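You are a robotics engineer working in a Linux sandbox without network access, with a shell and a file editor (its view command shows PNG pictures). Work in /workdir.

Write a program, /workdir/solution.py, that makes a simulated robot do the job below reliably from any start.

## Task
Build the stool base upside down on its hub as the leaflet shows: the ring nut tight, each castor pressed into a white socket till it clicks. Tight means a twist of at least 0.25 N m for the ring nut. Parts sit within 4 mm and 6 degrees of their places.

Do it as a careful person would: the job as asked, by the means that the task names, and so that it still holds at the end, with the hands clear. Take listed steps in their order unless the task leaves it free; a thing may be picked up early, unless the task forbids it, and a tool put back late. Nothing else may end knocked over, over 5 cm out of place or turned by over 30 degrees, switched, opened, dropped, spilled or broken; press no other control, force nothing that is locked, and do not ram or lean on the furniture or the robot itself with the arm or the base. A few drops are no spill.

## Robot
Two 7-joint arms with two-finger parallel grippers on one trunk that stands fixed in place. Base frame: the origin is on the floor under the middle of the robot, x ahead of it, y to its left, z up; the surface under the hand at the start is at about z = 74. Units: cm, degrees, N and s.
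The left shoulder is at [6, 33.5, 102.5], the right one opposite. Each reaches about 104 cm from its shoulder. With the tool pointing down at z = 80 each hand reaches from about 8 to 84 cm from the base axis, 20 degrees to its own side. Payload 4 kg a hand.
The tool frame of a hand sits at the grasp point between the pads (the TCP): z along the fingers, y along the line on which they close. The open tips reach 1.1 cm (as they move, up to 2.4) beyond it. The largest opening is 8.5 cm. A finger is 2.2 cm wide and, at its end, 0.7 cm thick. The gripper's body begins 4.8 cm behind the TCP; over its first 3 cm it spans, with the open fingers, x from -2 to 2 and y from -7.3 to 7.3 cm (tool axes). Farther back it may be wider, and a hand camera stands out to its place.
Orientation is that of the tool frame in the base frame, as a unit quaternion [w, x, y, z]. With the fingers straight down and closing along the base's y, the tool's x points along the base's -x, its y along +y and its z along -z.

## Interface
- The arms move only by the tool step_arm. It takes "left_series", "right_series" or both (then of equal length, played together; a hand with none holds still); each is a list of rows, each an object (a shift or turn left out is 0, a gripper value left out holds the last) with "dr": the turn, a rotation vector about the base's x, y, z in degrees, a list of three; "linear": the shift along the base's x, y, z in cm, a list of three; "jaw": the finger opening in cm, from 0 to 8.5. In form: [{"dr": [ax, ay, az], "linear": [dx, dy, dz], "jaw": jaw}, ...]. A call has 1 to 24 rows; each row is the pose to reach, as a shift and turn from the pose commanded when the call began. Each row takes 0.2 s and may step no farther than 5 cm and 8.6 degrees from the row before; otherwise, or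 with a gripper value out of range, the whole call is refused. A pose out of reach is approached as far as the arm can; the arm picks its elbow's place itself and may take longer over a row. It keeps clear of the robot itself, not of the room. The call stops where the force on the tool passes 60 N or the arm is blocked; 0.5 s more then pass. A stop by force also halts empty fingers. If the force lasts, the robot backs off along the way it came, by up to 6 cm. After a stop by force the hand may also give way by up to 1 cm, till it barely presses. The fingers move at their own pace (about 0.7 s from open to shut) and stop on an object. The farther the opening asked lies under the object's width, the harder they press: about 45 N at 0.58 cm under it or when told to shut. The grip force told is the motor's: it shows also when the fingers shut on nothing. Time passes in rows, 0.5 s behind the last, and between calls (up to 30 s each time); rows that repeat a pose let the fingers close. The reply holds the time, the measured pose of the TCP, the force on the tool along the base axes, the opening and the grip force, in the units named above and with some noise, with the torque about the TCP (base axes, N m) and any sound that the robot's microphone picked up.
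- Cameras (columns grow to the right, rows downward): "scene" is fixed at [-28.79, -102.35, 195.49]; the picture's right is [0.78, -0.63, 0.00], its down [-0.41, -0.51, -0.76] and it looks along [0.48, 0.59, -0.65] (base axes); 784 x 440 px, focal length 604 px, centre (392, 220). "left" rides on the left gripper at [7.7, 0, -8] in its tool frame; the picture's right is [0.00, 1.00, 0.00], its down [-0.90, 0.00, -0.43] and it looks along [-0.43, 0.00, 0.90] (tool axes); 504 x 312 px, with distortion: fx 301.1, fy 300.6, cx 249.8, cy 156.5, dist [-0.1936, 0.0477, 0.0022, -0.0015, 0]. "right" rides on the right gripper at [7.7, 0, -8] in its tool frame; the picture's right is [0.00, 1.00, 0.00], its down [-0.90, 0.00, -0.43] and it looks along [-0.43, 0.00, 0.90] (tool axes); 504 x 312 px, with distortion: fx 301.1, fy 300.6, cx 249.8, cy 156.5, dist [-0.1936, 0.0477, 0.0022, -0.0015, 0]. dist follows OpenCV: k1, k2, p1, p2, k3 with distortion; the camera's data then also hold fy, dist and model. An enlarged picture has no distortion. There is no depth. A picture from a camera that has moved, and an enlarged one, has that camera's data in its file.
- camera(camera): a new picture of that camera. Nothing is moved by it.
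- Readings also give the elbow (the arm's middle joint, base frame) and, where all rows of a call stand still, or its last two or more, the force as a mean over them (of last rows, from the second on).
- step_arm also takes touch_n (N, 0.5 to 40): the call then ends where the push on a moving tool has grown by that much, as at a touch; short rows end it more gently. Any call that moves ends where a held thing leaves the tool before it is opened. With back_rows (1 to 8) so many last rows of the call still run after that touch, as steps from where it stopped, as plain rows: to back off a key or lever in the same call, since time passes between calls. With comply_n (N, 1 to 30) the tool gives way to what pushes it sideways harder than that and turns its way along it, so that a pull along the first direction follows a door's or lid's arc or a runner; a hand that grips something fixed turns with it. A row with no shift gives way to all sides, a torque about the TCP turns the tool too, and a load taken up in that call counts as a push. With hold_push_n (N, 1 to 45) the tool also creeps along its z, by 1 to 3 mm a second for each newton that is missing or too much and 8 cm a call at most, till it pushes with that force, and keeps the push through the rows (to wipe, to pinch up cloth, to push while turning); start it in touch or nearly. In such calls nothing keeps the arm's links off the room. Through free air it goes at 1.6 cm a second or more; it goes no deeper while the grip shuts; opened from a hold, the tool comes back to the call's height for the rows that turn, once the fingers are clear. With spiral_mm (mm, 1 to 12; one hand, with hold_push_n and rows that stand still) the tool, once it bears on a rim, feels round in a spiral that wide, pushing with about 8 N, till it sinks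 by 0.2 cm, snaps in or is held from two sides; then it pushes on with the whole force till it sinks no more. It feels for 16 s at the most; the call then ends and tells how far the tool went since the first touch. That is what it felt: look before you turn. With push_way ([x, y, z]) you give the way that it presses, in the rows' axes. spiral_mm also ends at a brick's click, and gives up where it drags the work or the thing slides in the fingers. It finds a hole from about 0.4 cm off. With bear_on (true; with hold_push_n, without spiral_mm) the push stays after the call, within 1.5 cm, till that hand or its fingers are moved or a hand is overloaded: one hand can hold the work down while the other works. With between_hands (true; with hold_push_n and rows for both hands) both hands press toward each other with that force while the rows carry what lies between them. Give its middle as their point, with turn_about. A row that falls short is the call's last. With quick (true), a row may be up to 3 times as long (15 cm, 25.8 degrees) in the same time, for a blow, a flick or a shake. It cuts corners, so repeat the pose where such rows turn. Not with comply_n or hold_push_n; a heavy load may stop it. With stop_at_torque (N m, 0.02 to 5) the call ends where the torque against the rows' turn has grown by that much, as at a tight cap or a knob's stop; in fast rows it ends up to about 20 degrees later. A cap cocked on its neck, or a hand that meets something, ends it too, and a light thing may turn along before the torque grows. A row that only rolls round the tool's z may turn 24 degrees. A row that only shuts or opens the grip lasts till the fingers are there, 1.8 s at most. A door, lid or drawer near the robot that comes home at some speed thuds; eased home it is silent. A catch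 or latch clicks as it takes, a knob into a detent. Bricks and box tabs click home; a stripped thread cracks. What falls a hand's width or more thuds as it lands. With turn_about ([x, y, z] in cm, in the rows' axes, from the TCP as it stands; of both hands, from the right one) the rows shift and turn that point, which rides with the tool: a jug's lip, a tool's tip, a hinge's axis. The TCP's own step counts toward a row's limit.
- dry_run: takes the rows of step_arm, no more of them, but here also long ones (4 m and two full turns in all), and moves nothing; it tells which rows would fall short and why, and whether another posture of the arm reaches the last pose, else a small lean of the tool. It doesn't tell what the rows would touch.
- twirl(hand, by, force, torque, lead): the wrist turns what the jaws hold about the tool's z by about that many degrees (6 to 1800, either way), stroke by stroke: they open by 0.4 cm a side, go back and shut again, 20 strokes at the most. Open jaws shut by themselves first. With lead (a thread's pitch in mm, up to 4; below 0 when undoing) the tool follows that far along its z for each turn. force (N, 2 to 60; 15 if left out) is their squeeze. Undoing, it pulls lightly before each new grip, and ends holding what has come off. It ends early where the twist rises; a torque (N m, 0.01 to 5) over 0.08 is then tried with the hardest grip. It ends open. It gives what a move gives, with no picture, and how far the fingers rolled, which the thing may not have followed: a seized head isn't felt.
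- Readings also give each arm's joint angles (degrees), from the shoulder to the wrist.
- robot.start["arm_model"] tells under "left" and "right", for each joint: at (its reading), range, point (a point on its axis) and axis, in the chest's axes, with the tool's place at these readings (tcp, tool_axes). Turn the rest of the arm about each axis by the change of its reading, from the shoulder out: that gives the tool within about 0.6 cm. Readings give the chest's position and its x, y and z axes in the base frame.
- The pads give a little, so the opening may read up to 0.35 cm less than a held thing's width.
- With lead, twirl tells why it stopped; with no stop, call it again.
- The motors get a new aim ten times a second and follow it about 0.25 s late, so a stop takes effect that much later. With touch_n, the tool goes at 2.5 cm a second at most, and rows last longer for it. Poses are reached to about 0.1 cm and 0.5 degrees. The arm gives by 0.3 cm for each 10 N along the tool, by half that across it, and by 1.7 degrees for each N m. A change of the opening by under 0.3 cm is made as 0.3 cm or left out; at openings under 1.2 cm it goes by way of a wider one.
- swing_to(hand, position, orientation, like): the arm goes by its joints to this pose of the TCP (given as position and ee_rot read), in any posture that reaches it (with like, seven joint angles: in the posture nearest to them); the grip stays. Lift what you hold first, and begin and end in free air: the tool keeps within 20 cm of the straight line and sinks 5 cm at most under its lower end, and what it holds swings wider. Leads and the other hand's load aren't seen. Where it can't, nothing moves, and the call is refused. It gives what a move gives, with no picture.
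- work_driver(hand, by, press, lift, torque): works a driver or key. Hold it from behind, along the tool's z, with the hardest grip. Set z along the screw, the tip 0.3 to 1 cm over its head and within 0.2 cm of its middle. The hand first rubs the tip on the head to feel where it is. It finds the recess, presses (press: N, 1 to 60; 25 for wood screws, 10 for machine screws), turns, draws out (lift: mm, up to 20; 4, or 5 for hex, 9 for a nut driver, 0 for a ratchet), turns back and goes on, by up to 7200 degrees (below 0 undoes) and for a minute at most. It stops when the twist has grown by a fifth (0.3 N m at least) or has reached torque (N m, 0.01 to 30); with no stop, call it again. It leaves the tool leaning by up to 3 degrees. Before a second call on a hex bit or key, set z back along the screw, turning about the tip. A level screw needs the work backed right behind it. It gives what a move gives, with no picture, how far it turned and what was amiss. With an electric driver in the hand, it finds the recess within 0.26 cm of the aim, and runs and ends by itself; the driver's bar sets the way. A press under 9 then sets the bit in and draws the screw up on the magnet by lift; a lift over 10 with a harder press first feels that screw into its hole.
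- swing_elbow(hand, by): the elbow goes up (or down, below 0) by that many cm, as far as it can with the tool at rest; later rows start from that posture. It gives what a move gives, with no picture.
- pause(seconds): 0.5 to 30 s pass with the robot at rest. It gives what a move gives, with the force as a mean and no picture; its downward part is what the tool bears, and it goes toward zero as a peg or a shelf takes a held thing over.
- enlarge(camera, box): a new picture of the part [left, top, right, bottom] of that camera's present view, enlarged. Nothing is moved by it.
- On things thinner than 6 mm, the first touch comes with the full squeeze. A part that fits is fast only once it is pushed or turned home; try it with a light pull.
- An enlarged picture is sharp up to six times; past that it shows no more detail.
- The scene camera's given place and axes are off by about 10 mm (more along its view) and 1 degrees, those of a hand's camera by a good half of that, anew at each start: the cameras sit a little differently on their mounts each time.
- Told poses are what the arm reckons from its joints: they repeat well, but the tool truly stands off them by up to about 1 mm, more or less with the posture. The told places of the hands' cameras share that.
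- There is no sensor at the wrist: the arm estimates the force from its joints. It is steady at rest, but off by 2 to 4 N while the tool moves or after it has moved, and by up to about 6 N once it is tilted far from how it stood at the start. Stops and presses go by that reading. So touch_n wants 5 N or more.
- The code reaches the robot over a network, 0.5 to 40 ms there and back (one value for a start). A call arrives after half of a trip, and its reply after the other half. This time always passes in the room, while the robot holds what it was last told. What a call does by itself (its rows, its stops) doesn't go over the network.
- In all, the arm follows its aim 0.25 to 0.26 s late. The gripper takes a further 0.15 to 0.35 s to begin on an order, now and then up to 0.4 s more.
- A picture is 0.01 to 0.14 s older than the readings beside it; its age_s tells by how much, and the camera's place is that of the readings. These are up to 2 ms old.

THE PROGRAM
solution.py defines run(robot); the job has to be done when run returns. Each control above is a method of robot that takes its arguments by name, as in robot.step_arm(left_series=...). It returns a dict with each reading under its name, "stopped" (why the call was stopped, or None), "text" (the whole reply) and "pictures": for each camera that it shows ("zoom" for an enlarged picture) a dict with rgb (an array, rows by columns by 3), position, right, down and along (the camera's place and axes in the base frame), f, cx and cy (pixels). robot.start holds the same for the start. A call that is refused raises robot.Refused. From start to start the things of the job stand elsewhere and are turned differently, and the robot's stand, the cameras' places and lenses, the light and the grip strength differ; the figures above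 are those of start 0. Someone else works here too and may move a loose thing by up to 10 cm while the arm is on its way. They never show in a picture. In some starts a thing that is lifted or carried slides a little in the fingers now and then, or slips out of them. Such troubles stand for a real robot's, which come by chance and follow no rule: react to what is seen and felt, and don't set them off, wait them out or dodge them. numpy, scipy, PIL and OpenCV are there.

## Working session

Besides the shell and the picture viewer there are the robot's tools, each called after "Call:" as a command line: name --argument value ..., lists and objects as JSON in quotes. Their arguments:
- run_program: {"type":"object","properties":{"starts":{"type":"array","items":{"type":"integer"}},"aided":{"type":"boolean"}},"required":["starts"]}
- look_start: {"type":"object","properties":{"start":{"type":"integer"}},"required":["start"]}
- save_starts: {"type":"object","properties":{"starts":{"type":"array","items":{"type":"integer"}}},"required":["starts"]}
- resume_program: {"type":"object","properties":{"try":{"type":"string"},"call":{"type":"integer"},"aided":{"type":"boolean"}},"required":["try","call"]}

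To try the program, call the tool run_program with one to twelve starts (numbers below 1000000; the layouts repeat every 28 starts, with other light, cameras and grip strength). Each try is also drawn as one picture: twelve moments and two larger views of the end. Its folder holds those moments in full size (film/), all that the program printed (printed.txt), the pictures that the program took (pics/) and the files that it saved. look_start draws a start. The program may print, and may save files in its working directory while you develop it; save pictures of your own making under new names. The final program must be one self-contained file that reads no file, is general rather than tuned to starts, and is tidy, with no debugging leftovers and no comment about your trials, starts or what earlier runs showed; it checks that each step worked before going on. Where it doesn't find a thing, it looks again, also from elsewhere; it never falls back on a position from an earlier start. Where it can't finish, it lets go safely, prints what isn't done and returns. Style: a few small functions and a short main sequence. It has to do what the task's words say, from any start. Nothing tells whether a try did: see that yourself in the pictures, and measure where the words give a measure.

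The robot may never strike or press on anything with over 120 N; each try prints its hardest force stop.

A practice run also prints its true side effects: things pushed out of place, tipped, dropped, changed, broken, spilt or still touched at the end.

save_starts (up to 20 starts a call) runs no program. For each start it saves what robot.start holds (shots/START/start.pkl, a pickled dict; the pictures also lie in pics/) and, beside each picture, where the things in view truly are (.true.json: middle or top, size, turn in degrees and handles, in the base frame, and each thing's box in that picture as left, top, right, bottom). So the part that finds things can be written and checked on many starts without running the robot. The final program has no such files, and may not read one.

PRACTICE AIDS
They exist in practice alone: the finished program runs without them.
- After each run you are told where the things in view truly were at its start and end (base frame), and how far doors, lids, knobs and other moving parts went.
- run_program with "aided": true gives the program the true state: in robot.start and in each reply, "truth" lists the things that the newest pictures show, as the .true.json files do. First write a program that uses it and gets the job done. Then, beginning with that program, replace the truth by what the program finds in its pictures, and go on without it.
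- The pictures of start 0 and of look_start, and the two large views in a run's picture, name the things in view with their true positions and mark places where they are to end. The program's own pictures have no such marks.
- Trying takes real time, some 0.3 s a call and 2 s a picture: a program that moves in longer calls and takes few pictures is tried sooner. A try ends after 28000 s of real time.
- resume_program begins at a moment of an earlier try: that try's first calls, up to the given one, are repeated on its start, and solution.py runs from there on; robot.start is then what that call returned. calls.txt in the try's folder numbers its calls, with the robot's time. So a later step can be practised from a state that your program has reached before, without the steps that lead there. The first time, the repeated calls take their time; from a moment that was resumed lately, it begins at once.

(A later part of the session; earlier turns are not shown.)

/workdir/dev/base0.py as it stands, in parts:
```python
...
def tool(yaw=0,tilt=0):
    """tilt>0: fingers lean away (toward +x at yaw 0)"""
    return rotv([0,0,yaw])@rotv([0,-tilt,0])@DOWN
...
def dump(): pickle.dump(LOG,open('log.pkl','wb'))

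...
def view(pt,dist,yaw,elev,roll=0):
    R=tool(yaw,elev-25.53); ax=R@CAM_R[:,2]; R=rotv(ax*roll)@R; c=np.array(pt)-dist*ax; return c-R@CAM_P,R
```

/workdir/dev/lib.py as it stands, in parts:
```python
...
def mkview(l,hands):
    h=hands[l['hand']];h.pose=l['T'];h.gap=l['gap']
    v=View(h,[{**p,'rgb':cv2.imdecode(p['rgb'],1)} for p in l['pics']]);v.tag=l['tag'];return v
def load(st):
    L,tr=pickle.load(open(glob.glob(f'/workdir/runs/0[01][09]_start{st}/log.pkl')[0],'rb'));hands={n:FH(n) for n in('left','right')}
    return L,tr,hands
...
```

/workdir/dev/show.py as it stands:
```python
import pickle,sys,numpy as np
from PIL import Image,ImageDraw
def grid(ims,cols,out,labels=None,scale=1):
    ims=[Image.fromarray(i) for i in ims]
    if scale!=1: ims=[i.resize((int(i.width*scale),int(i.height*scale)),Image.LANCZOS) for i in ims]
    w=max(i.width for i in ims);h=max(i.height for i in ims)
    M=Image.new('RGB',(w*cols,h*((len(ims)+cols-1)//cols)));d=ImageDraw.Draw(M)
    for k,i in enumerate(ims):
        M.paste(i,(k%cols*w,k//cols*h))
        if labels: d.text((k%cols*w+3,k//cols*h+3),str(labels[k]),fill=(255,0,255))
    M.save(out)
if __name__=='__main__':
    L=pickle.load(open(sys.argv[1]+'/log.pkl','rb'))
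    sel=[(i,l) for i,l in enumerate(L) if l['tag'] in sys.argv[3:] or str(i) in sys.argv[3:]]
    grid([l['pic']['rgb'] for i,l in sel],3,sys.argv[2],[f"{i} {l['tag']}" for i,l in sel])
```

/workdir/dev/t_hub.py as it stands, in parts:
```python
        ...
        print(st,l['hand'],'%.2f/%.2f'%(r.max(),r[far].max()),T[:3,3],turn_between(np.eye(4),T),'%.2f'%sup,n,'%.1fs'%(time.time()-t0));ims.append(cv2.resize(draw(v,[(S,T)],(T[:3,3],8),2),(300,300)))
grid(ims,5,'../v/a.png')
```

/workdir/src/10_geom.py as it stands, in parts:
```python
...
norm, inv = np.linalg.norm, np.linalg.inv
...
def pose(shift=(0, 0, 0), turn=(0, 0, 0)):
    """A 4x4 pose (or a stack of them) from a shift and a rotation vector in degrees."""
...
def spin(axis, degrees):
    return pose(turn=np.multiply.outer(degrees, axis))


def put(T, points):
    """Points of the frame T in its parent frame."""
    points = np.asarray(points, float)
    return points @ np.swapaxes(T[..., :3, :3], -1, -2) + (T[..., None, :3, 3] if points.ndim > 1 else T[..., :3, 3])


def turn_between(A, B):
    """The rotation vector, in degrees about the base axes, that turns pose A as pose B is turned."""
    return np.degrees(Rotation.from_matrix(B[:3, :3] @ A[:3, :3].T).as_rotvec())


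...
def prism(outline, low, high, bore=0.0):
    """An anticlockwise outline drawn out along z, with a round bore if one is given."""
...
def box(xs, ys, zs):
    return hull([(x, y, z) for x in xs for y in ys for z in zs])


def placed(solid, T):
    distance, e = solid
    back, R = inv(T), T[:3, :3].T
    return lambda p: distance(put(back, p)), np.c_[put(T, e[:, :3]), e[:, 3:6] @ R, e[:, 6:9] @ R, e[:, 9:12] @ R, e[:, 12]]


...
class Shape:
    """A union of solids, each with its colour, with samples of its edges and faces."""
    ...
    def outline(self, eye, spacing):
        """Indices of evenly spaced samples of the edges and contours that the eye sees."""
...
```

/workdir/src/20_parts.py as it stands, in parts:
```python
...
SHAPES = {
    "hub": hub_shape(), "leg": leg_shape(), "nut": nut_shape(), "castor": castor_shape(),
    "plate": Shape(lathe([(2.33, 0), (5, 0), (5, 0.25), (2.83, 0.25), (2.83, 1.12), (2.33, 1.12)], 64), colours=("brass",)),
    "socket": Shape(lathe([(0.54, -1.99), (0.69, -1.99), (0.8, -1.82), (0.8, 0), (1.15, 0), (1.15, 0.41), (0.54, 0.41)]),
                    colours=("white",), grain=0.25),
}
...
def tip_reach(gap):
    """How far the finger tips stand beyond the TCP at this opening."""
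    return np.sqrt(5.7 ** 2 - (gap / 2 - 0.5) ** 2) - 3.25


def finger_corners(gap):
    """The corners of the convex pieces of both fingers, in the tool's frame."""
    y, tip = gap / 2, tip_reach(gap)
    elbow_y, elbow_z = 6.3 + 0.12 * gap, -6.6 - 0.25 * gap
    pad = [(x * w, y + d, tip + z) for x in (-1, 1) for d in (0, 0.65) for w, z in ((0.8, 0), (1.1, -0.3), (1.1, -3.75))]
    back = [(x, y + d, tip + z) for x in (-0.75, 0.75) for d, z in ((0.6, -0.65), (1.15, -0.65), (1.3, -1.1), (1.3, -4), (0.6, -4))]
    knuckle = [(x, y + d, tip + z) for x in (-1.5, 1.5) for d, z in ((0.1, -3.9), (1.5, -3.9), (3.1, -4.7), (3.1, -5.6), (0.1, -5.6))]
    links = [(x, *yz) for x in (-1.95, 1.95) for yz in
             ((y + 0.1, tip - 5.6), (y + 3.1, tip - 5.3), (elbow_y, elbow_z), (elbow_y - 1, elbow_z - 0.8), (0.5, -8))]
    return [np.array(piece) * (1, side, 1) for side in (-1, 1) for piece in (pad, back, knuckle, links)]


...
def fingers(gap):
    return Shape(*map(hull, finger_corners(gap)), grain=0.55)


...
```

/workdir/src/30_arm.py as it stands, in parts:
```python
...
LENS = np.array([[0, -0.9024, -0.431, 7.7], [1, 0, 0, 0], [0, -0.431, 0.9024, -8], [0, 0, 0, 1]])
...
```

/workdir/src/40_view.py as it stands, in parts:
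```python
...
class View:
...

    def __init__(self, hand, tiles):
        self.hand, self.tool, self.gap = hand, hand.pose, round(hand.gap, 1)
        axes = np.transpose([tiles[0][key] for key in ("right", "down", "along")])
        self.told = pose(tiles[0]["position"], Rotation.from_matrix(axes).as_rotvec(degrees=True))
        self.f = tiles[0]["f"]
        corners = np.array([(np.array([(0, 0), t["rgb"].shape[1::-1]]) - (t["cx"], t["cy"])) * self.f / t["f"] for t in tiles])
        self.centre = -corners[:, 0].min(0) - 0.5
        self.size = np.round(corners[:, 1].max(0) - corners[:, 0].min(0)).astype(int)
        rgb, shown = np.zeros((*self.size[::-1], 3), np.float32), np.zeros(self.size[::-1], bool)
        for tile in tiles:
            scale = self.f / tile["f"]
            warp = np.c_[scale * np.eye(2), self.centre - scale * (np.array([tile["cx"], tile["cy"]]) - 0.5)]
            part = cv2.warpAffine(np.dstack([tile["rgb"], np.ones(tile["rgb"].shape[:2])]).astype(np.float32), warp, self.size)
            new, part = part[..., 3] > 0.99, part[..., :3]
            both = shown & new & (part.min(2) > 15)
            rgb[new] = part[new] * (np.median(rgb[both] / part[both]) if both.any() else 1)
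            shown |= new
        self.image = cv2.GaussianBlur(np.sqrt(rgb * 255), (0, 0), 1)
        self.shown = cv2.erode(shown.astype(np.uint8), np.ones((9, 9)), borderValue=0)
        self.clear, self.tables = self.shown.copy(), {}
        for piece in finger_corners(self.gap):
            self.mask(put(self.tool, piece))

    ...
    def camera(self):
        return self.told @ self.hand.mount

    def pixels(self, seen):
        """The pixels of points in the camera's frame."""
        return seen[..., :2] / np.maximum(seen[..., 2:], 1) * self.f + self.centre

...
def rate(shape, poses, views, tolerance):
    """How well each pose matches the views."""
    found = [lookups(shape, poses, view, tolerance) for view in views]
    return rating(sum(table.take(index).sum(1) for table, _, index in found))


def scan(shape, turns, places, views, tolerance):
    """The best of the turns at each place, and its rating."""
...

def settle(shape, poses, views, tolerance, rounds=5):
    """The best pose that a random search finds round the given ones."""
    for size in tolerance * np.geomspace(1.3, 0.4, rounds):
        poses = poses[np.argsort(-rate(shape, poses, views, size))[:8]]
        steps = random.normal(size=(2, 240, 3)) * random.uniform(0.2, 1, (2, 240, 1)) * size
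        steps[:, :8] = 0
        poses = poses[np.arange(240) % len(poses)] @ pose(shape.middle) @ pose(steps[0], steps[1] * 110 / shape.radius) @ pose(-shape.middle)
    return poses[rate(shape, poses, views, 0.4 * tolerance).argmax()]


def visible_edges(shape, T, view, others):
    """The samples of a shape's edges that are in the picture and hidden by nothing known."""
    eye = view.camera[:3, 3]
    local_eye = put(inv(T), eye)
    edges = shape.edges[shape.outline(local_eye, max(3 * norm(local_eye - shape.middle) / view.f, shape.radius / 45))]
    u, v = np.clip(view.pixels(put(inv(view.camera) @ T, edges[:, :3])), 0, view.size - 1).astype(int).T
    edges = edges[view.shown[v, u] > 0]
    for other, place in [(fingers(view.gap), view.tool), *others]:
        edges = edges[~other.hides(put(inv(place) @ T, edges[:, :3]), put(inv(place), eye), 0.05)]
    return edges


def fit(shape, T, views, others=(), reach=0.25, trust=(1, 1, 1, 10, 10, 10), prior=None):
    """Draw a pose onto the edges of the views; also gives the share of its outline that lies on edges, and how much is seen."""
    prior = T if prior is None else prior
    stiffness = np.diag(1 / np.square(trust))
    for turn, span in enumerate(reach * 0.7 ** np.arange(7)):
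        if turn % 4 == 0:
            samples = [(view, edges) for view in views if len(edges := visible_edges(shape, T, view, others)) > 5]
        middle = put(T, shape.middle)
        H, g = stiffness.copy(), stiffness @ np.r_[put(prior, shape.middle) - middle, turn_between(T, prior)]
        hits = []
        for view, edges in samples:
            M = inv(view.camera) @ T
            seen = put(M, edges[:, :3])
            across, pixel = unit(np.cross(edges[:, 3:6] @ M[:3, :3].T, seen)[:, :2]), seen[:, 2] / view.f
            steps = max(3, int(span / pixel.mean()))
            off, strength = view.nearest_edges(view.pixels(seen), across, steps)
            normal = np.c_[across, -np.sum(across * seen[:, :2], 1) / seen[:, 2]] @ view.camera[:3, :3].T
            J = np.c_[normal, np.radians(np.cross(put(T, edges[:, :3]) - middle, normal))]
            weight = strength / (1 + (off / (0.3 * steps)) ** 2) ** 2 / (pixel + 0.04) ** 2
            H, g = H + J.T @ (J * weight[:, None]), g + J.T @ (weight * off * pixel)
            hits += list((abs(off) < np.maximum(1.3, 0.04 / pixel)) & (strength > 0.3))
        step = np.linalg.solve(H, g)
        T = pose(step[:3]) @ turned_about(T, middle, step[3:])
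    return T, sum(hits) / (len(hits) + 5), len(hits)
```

```bash
cd /workdir; cat >> src/40_view.py <<'E'


def lattice(low, high, step):
    return np.stack(np.meshgrid(*[np.arange(a, b + 1e-6, step) for a, b in zip(low, high)]), -1).reshape(-1, 3)


def calibrate(hub, sightings):
    """Set the cameras' mounts so that all sightings (view, pose) of the hub agree; gives the hub's pose."""
    hands = list({view.hand: None for view, _ in sightings})
    seen = [inv(view.camera) @ T for view, T in sightings]

    def unpack(x):
        return hub @ pose(x[:3], (0, 0, x[3])), dict(zip(hands, (pose(m[:3], m[3:]) for m in x[4:].reshape(-1, 6))))

    def errors(x):
        true_hub, mounts = unpack(x)
        told = [view.told @ mounts[view.hand] @ T for (view, _), T in zip(sightings, seen)]
        return np.r_[np.ravel([((T - true_hub)[:3, 3] / 0.05, turn_between(true_hub, T) / 0.25) for T in told]), x[4:] / 0.6]
    solution = least_squares(errors, np.zeros(4 + 6 * len(hands)), loss="soft_l1")
    hub, mounts = unpack(solution.x)
    for hand in hands:
        hand.mount = mounts[hand]
    print(solution.fun[:6 * len(sightings)].reshape(-1, 6) * [.05, .05, .05, .25, .25, .25]) if False else None
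    return hub, np.abs(solution.fun).max()
E
cat > dev/t_cal.py <<'E'
from lib import *
S=SHAPES['hub'];out={}
for st in map(int,sys.argv[1:]):
    L,tr,hands=load(st);t0=time.time()
    y0=np.median([t['centre'][1] for t in tr if t['name']=='stool leg' and t['tilt']==0 and t['yaw']==90])-32.8;hub=pose((67.5,y0,79));sg=[];sups=[]
    for l in L:
        if l['tag']!='hub': continue
        v=mkview(l,hands);P,r=scan(S,spin(Z,[0.]),lattice(hub[:3,3]-1.6,hub[:3,3]+1.6,.25),[v],.25)
        T=settle(S,P[np.argsort(-r)[:8]],[v],.2);T,sup,n=fit(S,T,[v]);sg.append((v,T));sups.append(sup)
    hub,e=calibrate(hub,sg);print(st,np.array(sups),hub[:3,3],'%.2f'%turn_between(np.eye(4),hub)[2],'err %.1f'%e,*[np.r_[h.mount[:3,3],turn_between(np.eye(4),h.mount)] for h in hands.values()],'%.1fs'%(time.time()-t0))
    out[st]=hub,{n:h.mount for n,h in hands.items()}
pickle.dump(out,open('cal.pkl','wb'))
E
cd dev; python3 t_cal.py 0 1 2 3 4 5 6 7 8 9 10 11 12 15
```

```text
0 [0.83 0.88 0.93 0.8  0.89 0.91] [67.57  6.99 78.7 ] 0.05 err 1.5 [-0.09 -0.68 -0.35  0.12 -0.26 -0.07] [-0.54 -0.24  0.12  0.06  0.6   0.13] 1.5s
1 [0.79 0.88 0.93 0.83 0.89 0.93] [67.44 12.01 79.28] 0.01 err 1.7 [-0.17  0.31 -0.25  0.29 -0.41  0.43] [ 0.46  0.74 -0.05  0.36  0.5  -0.62] 1.3s
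2 [0.84 0.9  0.9  0.83 0.85 0.89] [67.48  2.18 78.76] 0.42 err 2.5 [-0.07 -0.58 -1.05 -0.05  0.05  0.21] [ 0.8   0.13  0.18  0.42 -0.06 -0.  ] 1.5s
3 [0.8  0.9  0.93 0.83 0.87 0.92] [67.49  2.01 78.98] 0.10 err 1.1 [ 0.1  -0.52  0.61  0.18 -0.45  0.51] [ 0.45  0.44  0.2  -0.06  0.36 -0.15] 1.3s
4 [0.81 0.89 0.94 0.82 0.88 0.93] [67.57 -3.07 78.68] -0.11 err 2.3 [ 0.32  0.15 -0.19  0.24 -0.78 -0.05] [ 0.36  0.1   1.39 -0.03  0.88 -0.16] 1.3s
5 [0.81 0.9  0.94 0.83 0.9  0.93] [67.51 -2.87 79.18] -0.05 err 2.6 [ 0.05 -0.04  0.52  0.41 -0.28 -0.16] [-0.08  0.92 -0.24  0.2  -0.26 -0.11] 1.3s
6 [0.81 0.91 0.94 0.79 0.87 0.94] [67.6  11.98 78.8 ] 0.31 err 1.1 [-0.6   0.09  0.38  0.36 -0.18  0.02] [ 0.06  0.24  0.06 -0.02 -0.22  0.21] 1.3s
7 [0.82 0.89 0.85 0.82 0.91 0.95] [67.42 12.07 79.11] 0.02 err 2.4 [-0.18  0.4   0.28  0.28  0.06  0.28] [-0.66 -0.1   0.99 -0.26 -0.49 -0.17] 1.3s
8 [0.82 0.88 0.91 0.83 0.91 0.93] [67.49 11.96 78.82] 0.01 err 1.1 [-0.02  0.04  0.4  -0.01 -0.63  0.34] [-0.16 -0.47  0.11  0.21  0.02 -0.3 ] 1.3s
9 [0.81 0.88 0.91 0.82 0.88 0.85] [67.44 12.   79.25] 0.26 err 2.1 [-0.58 -0.11 -0.74  0.48  0.7   0.01] [-0.08 -0.08 -0.26 -0.21 -0.43  0.6 ] 1.3s
10 [0.83 0.89 0.94 0.83 0.89 0.92] [67.42 12.03 79.23] 0.03 err 1.7 [ 0.57  0.01 -0.75  0.09  0.02  0.21] [ 0.29  1.01  0.06 -0.06  0.05  0.24] 1.4s
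11 [0.8  0.87 0.91 0.82 0.87 0.93] [67.43 -3.03 79.04] -0.38 err 2.1 [-0.33  0.06 -0.21 -0.25 -0.58  0.2 ] [ 0.47 -0.34 -1.26  0.12 -0.42 -0.24] 1.3s
12 [0.81 0.87 0.94 0.83 0.9  0.94] [67.49  7.03 78.76] 0.23 err 1.9 [ 0.14 -0.1   0.91  0.11  0.36  0.19] [-0.63  0.59 -0.37 -0.07  0.07  0.2 ] 1.3s
15 [0.82 0.91 0.92 0.82 0.85 0.93] [67.65 -8.01 78.64] -0.04 err 2.2 [ 0.17  0.14 -0.87  0.35 -0.04  0.02] [-0.21 -0.38 -0.05 -0.07  0.22 -0.5 ] 1.2s
```

```bash
cd /workdir/dev; cat > t_fing.py <<'E'
from lib import *
cal=pickle.load(open('cal.pkl','rb'));ims=[]
for st,i in((3,5),(3,12),(11,5),(11,12)):
    L,tr,hands=load(st)
    for n in hands: hands[n].mount=cal[st][1][n]
    v=mkview(L[i],hands);S=fingers(8.5);print(L[i]['gap'],(inv(v.tool)@v.told))
    im=np.clip(v.image*1.3,0,255).astype(np.uint8);sc=2.6;im=cv2.resize(im,None,fx=sc,fy=sc,interpolation=cv2.INTER_CUBIC)
    e=S.edges[S.outline(put(inv(v.tool),v.camera[:3,3]),.08)]
    for q in v.pixels(put(inv(v.camera)@v.tool,e[:,:3])): cv2.circle(im,tuple(np.round(((q+.5)*sc-.5)*16).astype(int)),14,(0,255,0),-1,cv2.LINE_AA,4)
    ims.append(np.hstack([im[int(390*sc):int(560*sc),int(190*sc):int(330*sc)],im[int(390*sc):int(560*sc),int(620*sc):int(760*sc)]]))
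grid(ims,2,'../v/a.png')
E
python3 t_fing.py
```

```text
8.51 [[ 0.   -0.9  -0.43  7.63]
 [ 1.    0.    0.   -0.01]
 [ 0.   -0.43  0.9  -7.97]
 [ 0.    0.    0.    1.  ]]
8.51 [[ 0.   -0.9  -0.43  7.71]
 [ 1.    0.    0.    0.01]
 [-0.   -0.43  0.9  -8.02]
 [ 0.    0.    0.    1.  ]]
8.52 [[-0.   -0.9  -0.43  7.57]
 [ 1.   -0.   -0.    0.02]
 [-0.   -0.43  0.9  -7.99]
 [ 0.    0.    0.    1.  ]]
8.52 [[-0.   -0.9  -0.43  7.72]
 [ 1.   -0.    0.    0.01]
 [-0.   -0.43  0.9  -8.  ]
 [ 0.    0.    0.    1.  ]]
```

View /workdir/v/a.png

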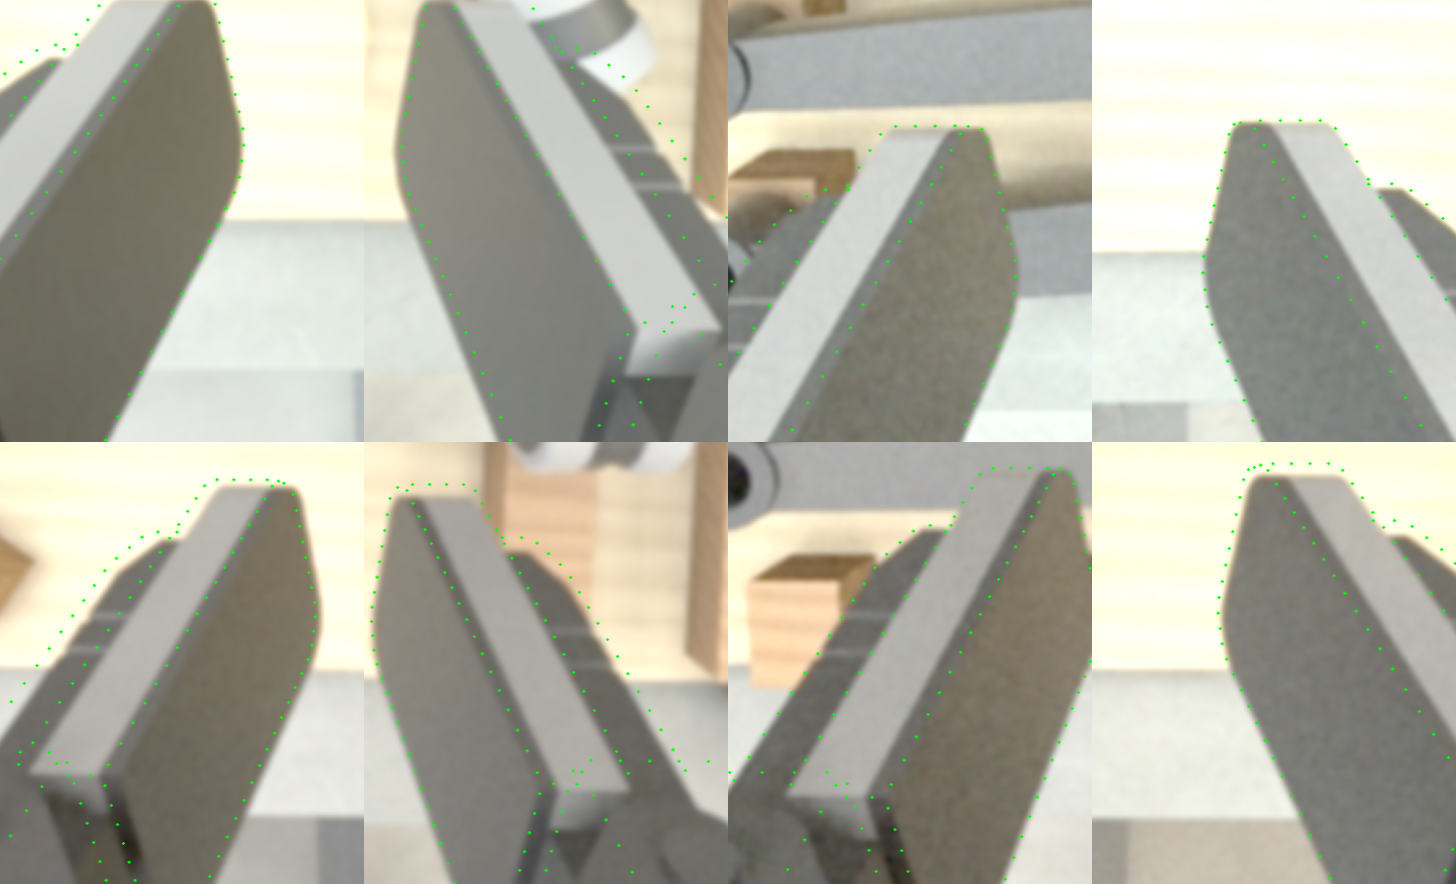

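```bash
cd /workdir/dev; cat > t_fing2.py <<'E'
from lib import *
cal=pickle.load(open('cal.pkl','rb'));ims=[]
def pads(g):
    a=np.radians([0,30,60,90]);r=.38;tip=tip_reach(g)
    q=np.c_[1.1-r+r*np.cos(a),tip-r+r*np.sin(a)];o=np.vstack([q,q[::-1]*(-1,1),[(-1.1,tip-3.75),(1.1,tip-3.75)]])
    S=Shape(*[placed(prism(o,s*(g/2+.33)-.33,s*(g/2+.33)+.33),spin(X,90)) for s in(1,-1)])
    k=(S.edges[:,2]>tip-3.2)&~((S.edges[:,0]>.8)&(abs(S.edges[:,1])<g/2+.1)&(abs(S.edges[:,5])>.9))&~((abs(S.edges[:,1])>g/2+.5)&(S.edges[:,2]<tip-.5)&False)
    S.edges,S.sharp=S.edges[k],S.sharp[k];return S
S=pads(8.52);import lib
lib.fingers=lambda g:Shape(box((0,1),(0,1),(-50,-49)))
allr=[]
for st in cal:
    L,tr,hands=load(st)
    for n in hands: hands[n].mount=cal[st][1][n]
    for n in hands:
        R=[]
        for l in [l for l in L if l['hand']==n and len(l['pics'])==4][:4]:
            v=mkview(l,hands);T0=v.told@inv(LENS);T,sup,k=fit(S,T0,[v],reach=.4,trust=(1,1,1,.3,.3,.3));D=inv(T0)@T;R.append(np.r_[put(D,(0,0,0)),turn_between(np.eye(4),D),sup])
        R=np.array(R);print(st,n,np.median(R,0),R.std(0)[:3],'hubz %.2f'%cal[st][0][2,3]);allr.append(np.median(R,0))
print(np.mean(allr,0),np.std(allr,0))
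E
python3 t_fing2.py
```

```text
0 left [-0.06  0.04  0.34  0.01 -0.01 -0.01  0.92] [0. 0. 0.] hubz 78.70
0 right [-0.08  0.02  0.29  0.02 -0.01 -0.03  0.94] [0. 0. 0.] hubz 78.70
1 left [ 0.01 -0.   -0.24  0.01 -0.01 -0.    0.91] [0.   0.   0.01] hubz 79.28
1 right [-0.    0.01 -0.37 -0.01 -0.01  0.01  0.89] [0. 0. 0.] hubz 79.28
2 left [-0.04 -0.    0.22  0.04 -0.01 -0.03  0.89] [0.   0.01 0.01] hubz 78.76
2 right [-0.07 -0.07  0.29  0.03 -0.01 -0.03  0.89] [0. 0. 0.] hubz 78.76
3 left [-0.06 -0.02  0.04  0.01 -0.    0.    0.92] [0. 0. 0.] hubz 78.98
3 right [-0.08 -0.04  0.03 -0.04 -0.01  0.04  0.91] [0. 0. 0.] hubz 78.98
4 left [-0.07  0.03  0.33 -0.03 -0.01  0.01  0.93] [0.   0.   0.01] hubz 78.68
4 right [-0.1  -0.01  0.3  -0.01  0.    0.02  0.91] [0. 0. 0.] hubz 78.68
5 left [-0.02 -0.02 -0.07 -0.   -0.    0.01  0.92] [0.   0.01 0.  ] hubz 79.18
5 right [-0.1  -0.03 -0.23 -0.02 -0.01  0.02  0.92] [0. 0. 0.] hubz 79.18
6 left [-0.03  0.02  0.23  0.04 -0.01 -0.04  0.91] [0.   0.   0.01] hubz 78.80
6 right [-0.09 -0.07  0.24  0.01 -0.01 -0.01  0.91] [0. 0. 0.] hubz 78.80
7 left [-0.02 -0.01 -0.08  0.03 -0.01 -0.02  0.93] [0. 0. 0.] hubz 79.11
7 right [-0.1   0.   -0.14  0.03  0.01 -0.02  0.92] [0. 0. 0.] hubz 79.11
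8 left [-0.05  0.01  0.17 -0.01 -0.   -0.    0.93] [0. 0. 0.] hubz 78.82
8 right [-0.05  0.    0.06  0.03 -0.01 -0.02  0.91] [0.   0.   0.01] hubz 78.82
9 left [ 0.   -0.01 -0.22  0.08 -0.01 -0.05  0.93] [0. 0. 0.] hubz 79.25
9 right [-0.04 -0.02 -0.24  0.02  0.   -0.02  0.8 ] [0.   0.01 0.04] hubz 79.25
10 left [-0.05 -0.05 -0.21 -0.04 -0.01  0.03  0.92] [0. 0. 0.] hubz 79.23
10 right [-0.16 -0.01 -0.33 -0.01 -0.01  0.01  0.85] [0.   0.   0.12] hubz 79.23
11 left [-0.06  0.   -0.04 -0.07 -0.    0.06  0.89] [0. 0. 0.] hubz 79.04
11 right [-0.02  0.01  0.06 -0.05 -0.01  0.05  0.88] [0.   0.   0.01] hubz 79.04
12 left [-0.07  0.01  0.24  0.04 -0.   -0.03  0.91] [0. 0. 0.] hubz 78.76
12 right [-0.03 -0.02  0.22  0.05 -0.02 -0.04  0.92] [0.   0.   0.01] hubz 78.76
15 left [-0.06  0.02  0.36 -0.01 -0.02  0.02  0.92] [0.   0.   0.01] hubz 78.64
15 right [-0.1  -0.04  0.34 -0.03 -0.01  0.02  0.91] [0. 0. 0.] hubz 78.64
[-0.06 -0.01  0.06  0.   -0.01 -0.    0.91] [0.04 0.03 0.23 0.03 0.01 0.03 0.03]
```

```bash
cd /workdir; python3 - <<'E'
s=open('src/20_parts.py').read()
s=s.replace('''    pad = [(x * w, y + d, tip + z) for x in (-1, 1) for d in (0, 0.65) for w, z in ((0.8, 0), (1.1, -0.3), (1.1, -3.75))]
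''','''    pad = [(x * w, y + d, tip - z) for x in (-1, 1) for d in (0, 0.66) for w, z in ((0.75, 0), (1, 0.11), (1.1, 0.36), (1.1, 3.75))]
''')
open('src/20_parts.py','w').write(s)
s=open('src/40_view.py').read()
s=s.replace('''    for other, place in [(fingers(view.gap), view.tool), *others]:
''','''    for other, place in [] if others is None else [(fingers(view.gap), view.tool), *others]:
''')
a=s.index("def calibrate")
s=s[:a]+'''def pad_sighting(view):
    """Where the middle of the finger pads is in a view's camera frame."""
    pads = Shape(*map(hull, finger_corners(view.hand.gap)[::4]))
    shifts = view.tool @ pose(lattice([-1.5] * 3, [1.5] * 3, 0.2))
    T = settle(pads, shifts[np.argsort(-rate(pads, shifts, [view], 0.2))[:8]], [view], 0.12, turning=0)
    T, support, _ = fit(pads, T, [view], None, 0.15, (1, 1, 1, 0.5, 0.5, 0.5))
    return put(inv(view.camera), T[:3, 3]), support


def calibrate(hub, sightings):
    """Set the cameras' mounts so that the sightings (view, pose) of the hub and of the pads agree; gives the hub's pose."""
    hands = list({view.hand: None for view, _ in sightings})
    seen = [(view, inv(view.camera) @ T, *pad_sighting(view)) for view, T in sightings]

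    def unpack(x):
        return hub @ pose(x[:3], (0, 0, x[3])), dict(zip(hands, (pose(m[:3], m[3:]) for m in x[4:].reshape(-1, 6))))

    def errors(x):
        (true_hub, mounts), rows = unpack(x), [x[4:] / 0.6]
        for view, T, pads, support in seen:
            camera = view.told @ mounts[view.hand]
            rows += [(camera @ T - true_hub)[:3, 3] / 0.06, turn_between(true_hub, camera @ T) / 0.25,
                     (put(camera, pads) - view.tool[:3, 3]) / 0.06 * (support > 0.6)]
        return np.concatenate(rows)
    hub, mounts = unpack(least_squares(errors, np.zeros(4 + 6 * len(hands)), loss="soft_l1").x)
    for hand in hands:
        hand.mount = mounts[hand]
    return hub
'''
s=s.replace("def settle(shape, poses, views, tolerance, rounds=5):","def settle(shape, poses, views, tolerance, turning=110):").replace("np.geomspace(1.3, 0.4, rounds)","np.geomspace(1.3, 0.4, 5)").replace("steps[1] * 110 / shape.radius","steps[1] * turning / shape.radius")
s=s.replace("def __init__(self, hand, tiles):\n        self.hand, self.tool, self.gap = hand, hand.pose, round(hand.gap, 1)","def __init__(self, hand, tiles):\n        self.hand, self.tool, self.gap = hand, hand.pose, round(hand.gap, 1)")
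open('src/40_view.py','w').write(s)
s=open('dev/lib.py').read()
s=s.replace("v.tag=l['tag'];return v","v.tag=l['tag'];return v").replace("h.pose=l['T'];","p=l['pics'][0];C=pose(p['position'],Rotation.from_matrix(np.transpose([p[k] for k in('right','down','along')])).as_rotvec(degrees=True));h.pose=l['T'] if 'exact' in l else C@inv(LENS);")
open('dev/lib.py','w').write(s)
E
cat > dev/t_cal.py <<'E'
from lib import *
import lib
S=SHAPES['hub'];out={};ps=pad_sighting
for st in map(int,sys.argv[1:]):
    L,tr,hands=load(st);t0=time.time()
    y0=np.median([t['centre'][1] for t in tr if t['name']=='stool leg' and t['tilt']==0 and t['yaw']==90])-32.8;hub=pose((67.5,y0,79));sg=[];sups=[]
    pads={n:[ps(mkview(l,hands)) for l in L if l['hand']==n and l['tag']=='survey'][:3] for n in hands};pp={n:list(v) for n,v in pads.items()}
    lib.pad_sighting=lambda v:pp[v.hand.name].pop()
    for l in L:
        if l['tag']!='hub': continue
        v=mkview(l,hands);P,r=scan(S,spin(Z,[0.]),lattice(hub[:3,3]-1.6,hub[:3,3]+1.6,.25),[v],.25)
        T=settle(S,P[np.argsort(-r)[:8]],[v],.2);T,sup,n=fit(S,T,[v]);sg.append((v,T));sups.append(sup)
    hub=calibrate(hub,sg);print(st,hub[:3,3],'%.2f'%turn_between(np.eye(4),hub)[2],*[np.r_[put(LENS@hands[n].mount,np.median([p for p,s in pads[n]],0)),np.ptp([p for p,s in pads[n]],axis=0).max(),min(s for p,s in pads[n])] for n in hands],'%.1fs'%(time.time()-t0))
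    out[st]=hub,{n:h.mount for n,h in hands.items()}
pickle.dump(out,open('cal.pkl','wb'))
E
cd dev; python3 t_cal.py 0 1 2 3 4 5 6 7 8 9 10 11 12 15
```

```text
0 [67.5   7.   78.99] 0.04 [-0.02  0.    0.    0.08  0.71] [ 0.17  0.17 -0.47  1.38  0.33] 13.5s
1 [67.54 12.04 78.83] -0.07 [ 0.3   0.22 -0.14  0.04  0.37] [ 0.04 -0.02 -0.04  0.07  0.54] 9.0s
2 [67.44  2.18 78.93] 0.36 [ 0.   -0.   -0.05  0.07  0.63] [-0.02 -0.01  0.03  0.02  0.7 ] 9.3s
3 [67.5   2.01 78.93] 0.00 [-0.39  0.01  0.56  1.24  0.26] [-0.02 -0.01  0.05  0.09  0.72] 9.0s
4 [67.5  -3.06 79.  ] -0.07 [-0.08  0.02  0.04  0.02  0.58] [ 0.01 -0.02 -0.01  0.08  0.58] 9.3s
5 [67.54 -2.89 78.96] -0.09 [ 0.3  -0.19 -0.46  0.74  0.3 ] [-0.02 -0.01  0.    0.06  0.69] 9.0s
6 [67.55 11.98 79.02] 0.33 [-0.01  0.    0.01  0.02  0.73] [ 0.15 -0.2  -0.36  0.02  0.39] 9.1s
7 [67.44 12.08 79.01] 0.06 [-0.   -0.01  0.02  1.09  0.36] [ 0.02  0.03 -0.08  0.19  0.55] 9.1s
8 [67.47 11.96 78.9 ] -0.01 [ 0.08  0.11 -0.02  0.46  0.44] [-0.02 -0.    0.24  0.28  0.48] 9.1s
9 [67.48 11.98 79.05] 0.14 [-0.24 -0.12  0.24  1.03  0.4 ] [-0.04 -0.01 -0.    0.05  0.47] 9.2s
10 [67.48 12.02 78.97] -0.05 [ 0.18 -0.16 -0.33  0.79  0.39] [-0.04 -0.01 -0.01  0.    0.81] 9.1s
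11 [67.41 -3.04 79.13] -0.33 [ 0.13  0.13 -0.35  0.24  0.41] [-0.02  0.01  0.01  0.1   0.44] 9.6s
12 [67.48  7.03 78.85] 0.23 [ 0.17 -0.15 -0.77  0.09  0.26] [-0.01 -0.    0.    0.22  0.43] 9.1s
15 [67.58 -8.01 78.96] -0.04 [-0.01  0.   -0.01  0.09  0.61] [-0.02 -0.01  0.04  0.04  0.73] 13.1s
```

```bash
cd /workdir; python3 - <<'E'
s=open('src/40_view.py').read()
a=s.index("def pad_sighting")
s=s[:a]+'''def calibrate(hub, sightings, pad_views=()):
    """Set the cameras' mounts so that the sightings (view, pose) of the hub and the pads in view agree; gives the hub's pose."""
    hands = list({view.hand: None for view, _ in sightings})
    hubs, pads = [(view, inv(view.camera) @ T) for view, T in sightings], []
    for view in pad_views:
        shape = Shape(*map(hull, finger_corners(view.gap)[::4]))
        T, support, _ = fit(shape, view.tool, [view], None, 0.45, (1, 1, 1, 0.3, 0.3, 0.3))
        pads += [(view, put(inv(view.camera), T[:3, 3]))] * (support > 0.55)

    def unpack(x):
        return hub @ pose(x[:3], (0, 0, x[3])), dict(zip(hands, (pose(m[:3], m[3:]) for m in x[4:].reshape(-1, 6))))

    def errors(x):
        (true_hub, mounts), rows = unpack(x), [x[4:] / 0.6]
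        for view, seen in hubs:
            T = view.told @ mounts[view.hand] @ seen
            rows += [(T - true_hub)[:3, 3] / 0.06, turn_between(true_hub, T) / 0.25]
        return np.concatenate(rows + [(put(view.told @ mounts[view.hand], seen) - view.tool[:3, 3]) / 0.06 for view, seen in pads])
    hub, mounts = unpack(least_squares(errors, np.zeros(4 + 6 * len(hands)), loss="soft_l1").x)
    for hand in hands:
        hand.mount = mounts[hand]
    return hub
'''
s=s.replace("def settle(shape, poses, views, tolerance, turning=110):","def settle(shape, poses, views, tolerance):").replace("steps[1] * turning / shape.radius","steps[1] * 110 / shape.radius")
s=s.replace("round(hand.gap, 1)","hand.gap").replace("[(fingers(view.gap), view.tool)","[(fingers(round(view.gap, 1)), view.tool)").replace("sum(hits) / (len(hits) + 5)","float(sum(hits)) / (len(hits) + 5)")
open('src/40_view.py','w').write(s)
E
cat > dev/t_cal.py <<'E'
from lib import *
import lib
S=SHAPES['hub'];out={}
for st in map(int,sys.argv[1:]):
    L,tr,hands=load(st);t0=time.time()
    y0=np.median([t['centre'][1] for t in tr if t['name']=='stool leg' and t['tilt']==0 and t['yaw']==90])-32.8;hub=pose((67.5,y0,79));sg=[];sups=[]
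    for l in L:
        if l['tag']!='hub': continue
        v=mkview(l,hands);P,r=scan(S,spin(Z,[0.]),lattice(hub[:3,3]-1.6,hub[:3,3]+1.6,.25),[v],.25)
        T=settle(S,P[np.argsort(-r)[:8]],[v],.2);T,sup,n=fit(S,T,[v]);sg.append((v,T));sups.append(sup)
    seen=[(v,inv(v.camera)@T) for v,T in sg]
    hub=calibrate(hub,sg);pv=[mkview(l,hands) for n in hands for l in [l for l in L if l['hand']==n and l['tag']=='survey'][:3]]
    P=Shape(*map(hull,finger_corners(8.52)[::4]));f0=[fit(P,v.tool,[v],None,.45,(1,1,1,.3,.3,.3))[1] for v in pv]
    hub=calibrate(hub,[(v,v.camera@M) for v,M in seen],pv);f=[fit(P,v.tool,[v],None,.45,(1,1,1,.3,.3,.3)) for v in pv]
    print(st,hub[:3,3],'%.2f'%turn_between(np.eye(4),hub)[2],np.array(f0),np.abs([(inv(v.tool)@T)[:3,3] for v,(T,_,_) in zip(pv,f)]).max(0),np.abs([(v.camera@M-hub)[:3,3] for v,M in seen]).max(0),'%.1fs'%(time.time()-t0))
    out[st]=hub,{n:h.mount for n,h in hands.items()}
pickle.dump(out,open('cal.pkl','wb'))
E
cd dev; python3 t_cal.py 0 1 2 3 4 5 6 7 8 9 10 11 12 15
```

```text
0 [67.52  6.99 78.94] 0.12 [0.7  0.68 0.69 0.78 0.78 0.8 ] [0.02 0.01 0.12] [0.02 0.09 0.06] 2.8s
1 [67.47 12.01 79.1 ] 0.04 [0.79 0.85 0.79 0.54 0.5  0.5 ] [0.01 0.01 0.19] [0.09 0.07 0.07] 2.6s
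2 [67.45  2.18 78.94] 0.33 [0.63 0.63 0.65 0.7  0.75 0.65] [0.02 0.02 0.12] [0.1  0.04 0.03] 2.5s
3 [67.48  2.01 79.03] 0.04 [0.84 0.89 0.8  0.79 0.84 0.76] [0.02 0.01 0.02] [0.05 0.06 0.02] 2.6s
4 [67.52 -3.07 78.91] -0.07 [0.61 0.64 0.66 0.85 0.91 0.9 ] [0.01 0.01 0.1 ] [0.04 0.07 0.04] 2.5s
5 [67.52 -2.88 79.06] -0.10 [0.86 0.81 0.91 0.81 0.83 0.83] [0.01 0.01 0.04] [0.13 0.05 0.08] 2.5s
6 [67.56 11.98 78.97] 0.26 [0.77 0.78 0.69 0.72 0.74 0.81] [0.03 0.02 0.09] [0.04 0.07 0.02] 2.5s
7 [67.43 12.07 79.02] 0.03 [0.87 0.86 0.85 0.84 0.86 0.86] [0.01 0.01 0.02] [0.1  0.04 0.04] 2.5s
8 [67.46 11.97 78.96] 0.03 [0.79 0.82 0.8  0.89 0.9  0.8 ] [0.01 0.01 0.03] [0.03 0.03 0.07] 2.6s
9 [67.47 12.   79.06] 0.20 [0.82 0.86 0.79 0.85 0.91 0.83] [0.01 0.01 0.03] [0.1  0.1  0.07] 2.6s
10 [67.46 12.04 79.07] -0.01 [0.87 0.83 0.81 0.39 0.37 0.48] [0.16 0.02 0.15] [0.04 0.07 0.03] 2.7s
11 [67.42 -3.04 79.07] -0.34 [0.8  0.81 0.86 0.74 0.75 0.72] [0.01 0.01 0.05] [0.04 0.06 0.05] 2.5s
12 [67.46  7.03 78.93] 0.21 [0.82 0.87 0.82 0.67 0.71 0.67] [0.02 0.01 0.1 ] [0.05 0.05 0.04] 2.6s
15 [67.6  -8.01 78.87] -0.03 [0.61 0.62 0.58 0.8  0.73 0.78] [0.03 0.01 0.14] [0.07 0.07 0.05] 2.5s
```

```bash
cd /workdir; python3 - <<'E'
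s=open('src/40_view.py').read()
a=s.index("def calibrate")
s=s[:a]+'''def pads_seen(view):
    """The middle of the finger pads in a view's camera frame, or None where they don't stand out."""
    pads = Shape(*map(hull, finger_corners(view.gap)[::4]))
    fits = [fit(pads, view.tool @ pose(shift * Z), [view], None, 0.2, (1, 1, 1, 0.3, 0.3, 0.3)) for shift in (-0.3, 0, 0.3)]
    T, support, _ = max(fits, key=lambda found: found[1])
    return put(inv(view.camera), T[:3, 3]) if support > 0.7 else None


def calibrate(hub, sightings):
    """Set the cameras' mounts so that the sightings (view, pose) of the hub and of the pads agree; gives the hub's pose."""
    hands = list({view.hand: None for view, _ in sightings})
    hubs, pads = [(view, inv(view.camera) @ T) for view, T in sightings], []

    def unpack(x):
        return hub @ pose(x[:3], (0, 0, x[3])), dict(zip(hands, (pose(m[:3], m[3:]) for m in x[4:].reshape(-1, 6))))

    def errors(x):
        (true_hub, mounts), rows = unpack(x), [x[4:] / 0.6]
        for view, seen in hubs:
            T = view.told @ mounts[view.hand] @ seen
            rows += [(T - true_hub)[:3, 3] / 0.06, turn_between(true_hub, T) / 0.25]
        return np.concatenate(rows + [(put(view.told @ mounts[view.hand], seen) - view.tool[:3, 3]) / 0.05 for view, seen in pads])
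    for first in (True, False):
        hub, mounts = unpack(least_squares(errors, np.zeros(4 + 6 * len(hands)), loss="soft_l1").x)
        for hand in hands:
            hand.mount = mounts[hand]
        pads = [(view, seen) for view, _ in hubs if first and (seen := pads_seen(view)) is not None]
    return hub
'''
open('src/40_view.py','w').write(s)
E
cat > dev/t_cal.py <<'E'
from lib import *
import lib
S=SHAPES['hub'];out={};ps=pads_seen
for st in map(int,sys.argv[1:]):
    L,tr,hands=load(st);t0=time.time()
    y0=np.median([t['centre'][1] for t in tr if t['name']=='stool leg' and t['tilt']==0 and t['yaw']==90])-32.8;hub=pose((67.5,y0,79));sg=[];sups=[]
    for l in L:
        if l['tag']!='hub': continue
        v=mkview(l,hands);P,r=scan(S,spin(Z,[0.]),lattice(hub[:3,3]-1.6,hub[:3,3]+1.6,.25),[v],.25)
        T=settle(S,P[np.argsort(-r)[:8]],[v],.2);T,sup,n=fit(S,T,[v]);sg.append((v,T));sups.append(sup)
    seen=[(v,inv(v.camera)@T) for v,T in sg]
    pv={n:[mkview(l,hands) for l in [l for l in L if l['hand']==n and l['tag']=='survey'][:3]] for n in hands};pp={n:list(v) for n,v in pv.items()}
    lib.pads_seen=lambda v:ps(pp[v.hand.name].pop())
    hub=calibrate(hub,sg);f=[(v,ps(v)) for n in hands for v in pv[n]]
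    print(st,hub[:3,3],'%.2f'%turn_between(np.eye(4),hub)[2],sum(p is not None for v,p in f),np.abs([put(inv(v.tool)@v.camera,p) for v,p in f if p is not None]).max(0),np.abs([(v.camera@M-hub)[:3,3] for v,M in seen]).max(0),'%.1fs'%(time.time()-t0))
    out[st]=hub,{n:h.mount for n,h in hands.items()}
pickle.dump(out,open('cal.pkl','wb'))
E
cd dev; python3 t_cal.py 0 1 2 3 4 5 6 7 8 9 10 11 12 15
```

```text
0 [67.5   6.99 79.04] 0.12 6 [0.01 0.01 0.02] [0.02 0.09 0.07] 3.0s
1 [67.5  12.03 78.98] 0.06 6 [0.   0.01 0.05] [0.11 0.1  0.04] 2.8s
2 [67.43  2.18 79.02] 0.32 6 [0.01 0.01 0.03] [0.1  0.05 0.03] 2.9s
3 [67.48  2.01 79.03] 0.03 6 [0.01 0.01 0.  ] [0.05 0.06 0.02] 2.7s
4 [67.5  -3.07 79.02] -0.05 6 [0.01 0.01 0.02] [0.05 0.08 0.04] 2.7s
5 [67.52 -2.88 79.06] -0.10 6 [0.01 0.01 0.02] [0.12 0.05 0.09] 2.6s
6 [67.55 11.98 79.04] 0.26 6 [0.02 0.02 0.01] [0.03 0.08 0.02] 2.7s
7 [67.44 12.07 78.99] 0.03 6 [0.01 0.   0.04] [0.09 0.05 0.06] 2.7s
8 [67.46 11.97 78.97] 0.03 6 [0.01 0.   0.02] [0.03 0.04 0.08] 2.9s
9 [67.47 12.   79.05] 0.20 6 [0.01 0.01 0.01] [0.1  0.1  0.08] 2.9s
10 [67.48 12.04 78.98] 0.00 3 [0.02 0.01 0.07] [0.04 0.1  0.04] 2.7s
11 [67.42 -3.03 79.06] -0.34 6 [0.01 0.01 0.07] [0.03 0.06 0.05] 2.7s
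12 [67.45  7.03 78.99] 0.20 6 [0.01 0.01 0.01] [0.05 0.06 0.03] 2.7s
15 [67.58 -8.   79.  ] -0.01 6 [0.01 0.01 0.03] [0.07 0.09 0.02] 2.7s
```

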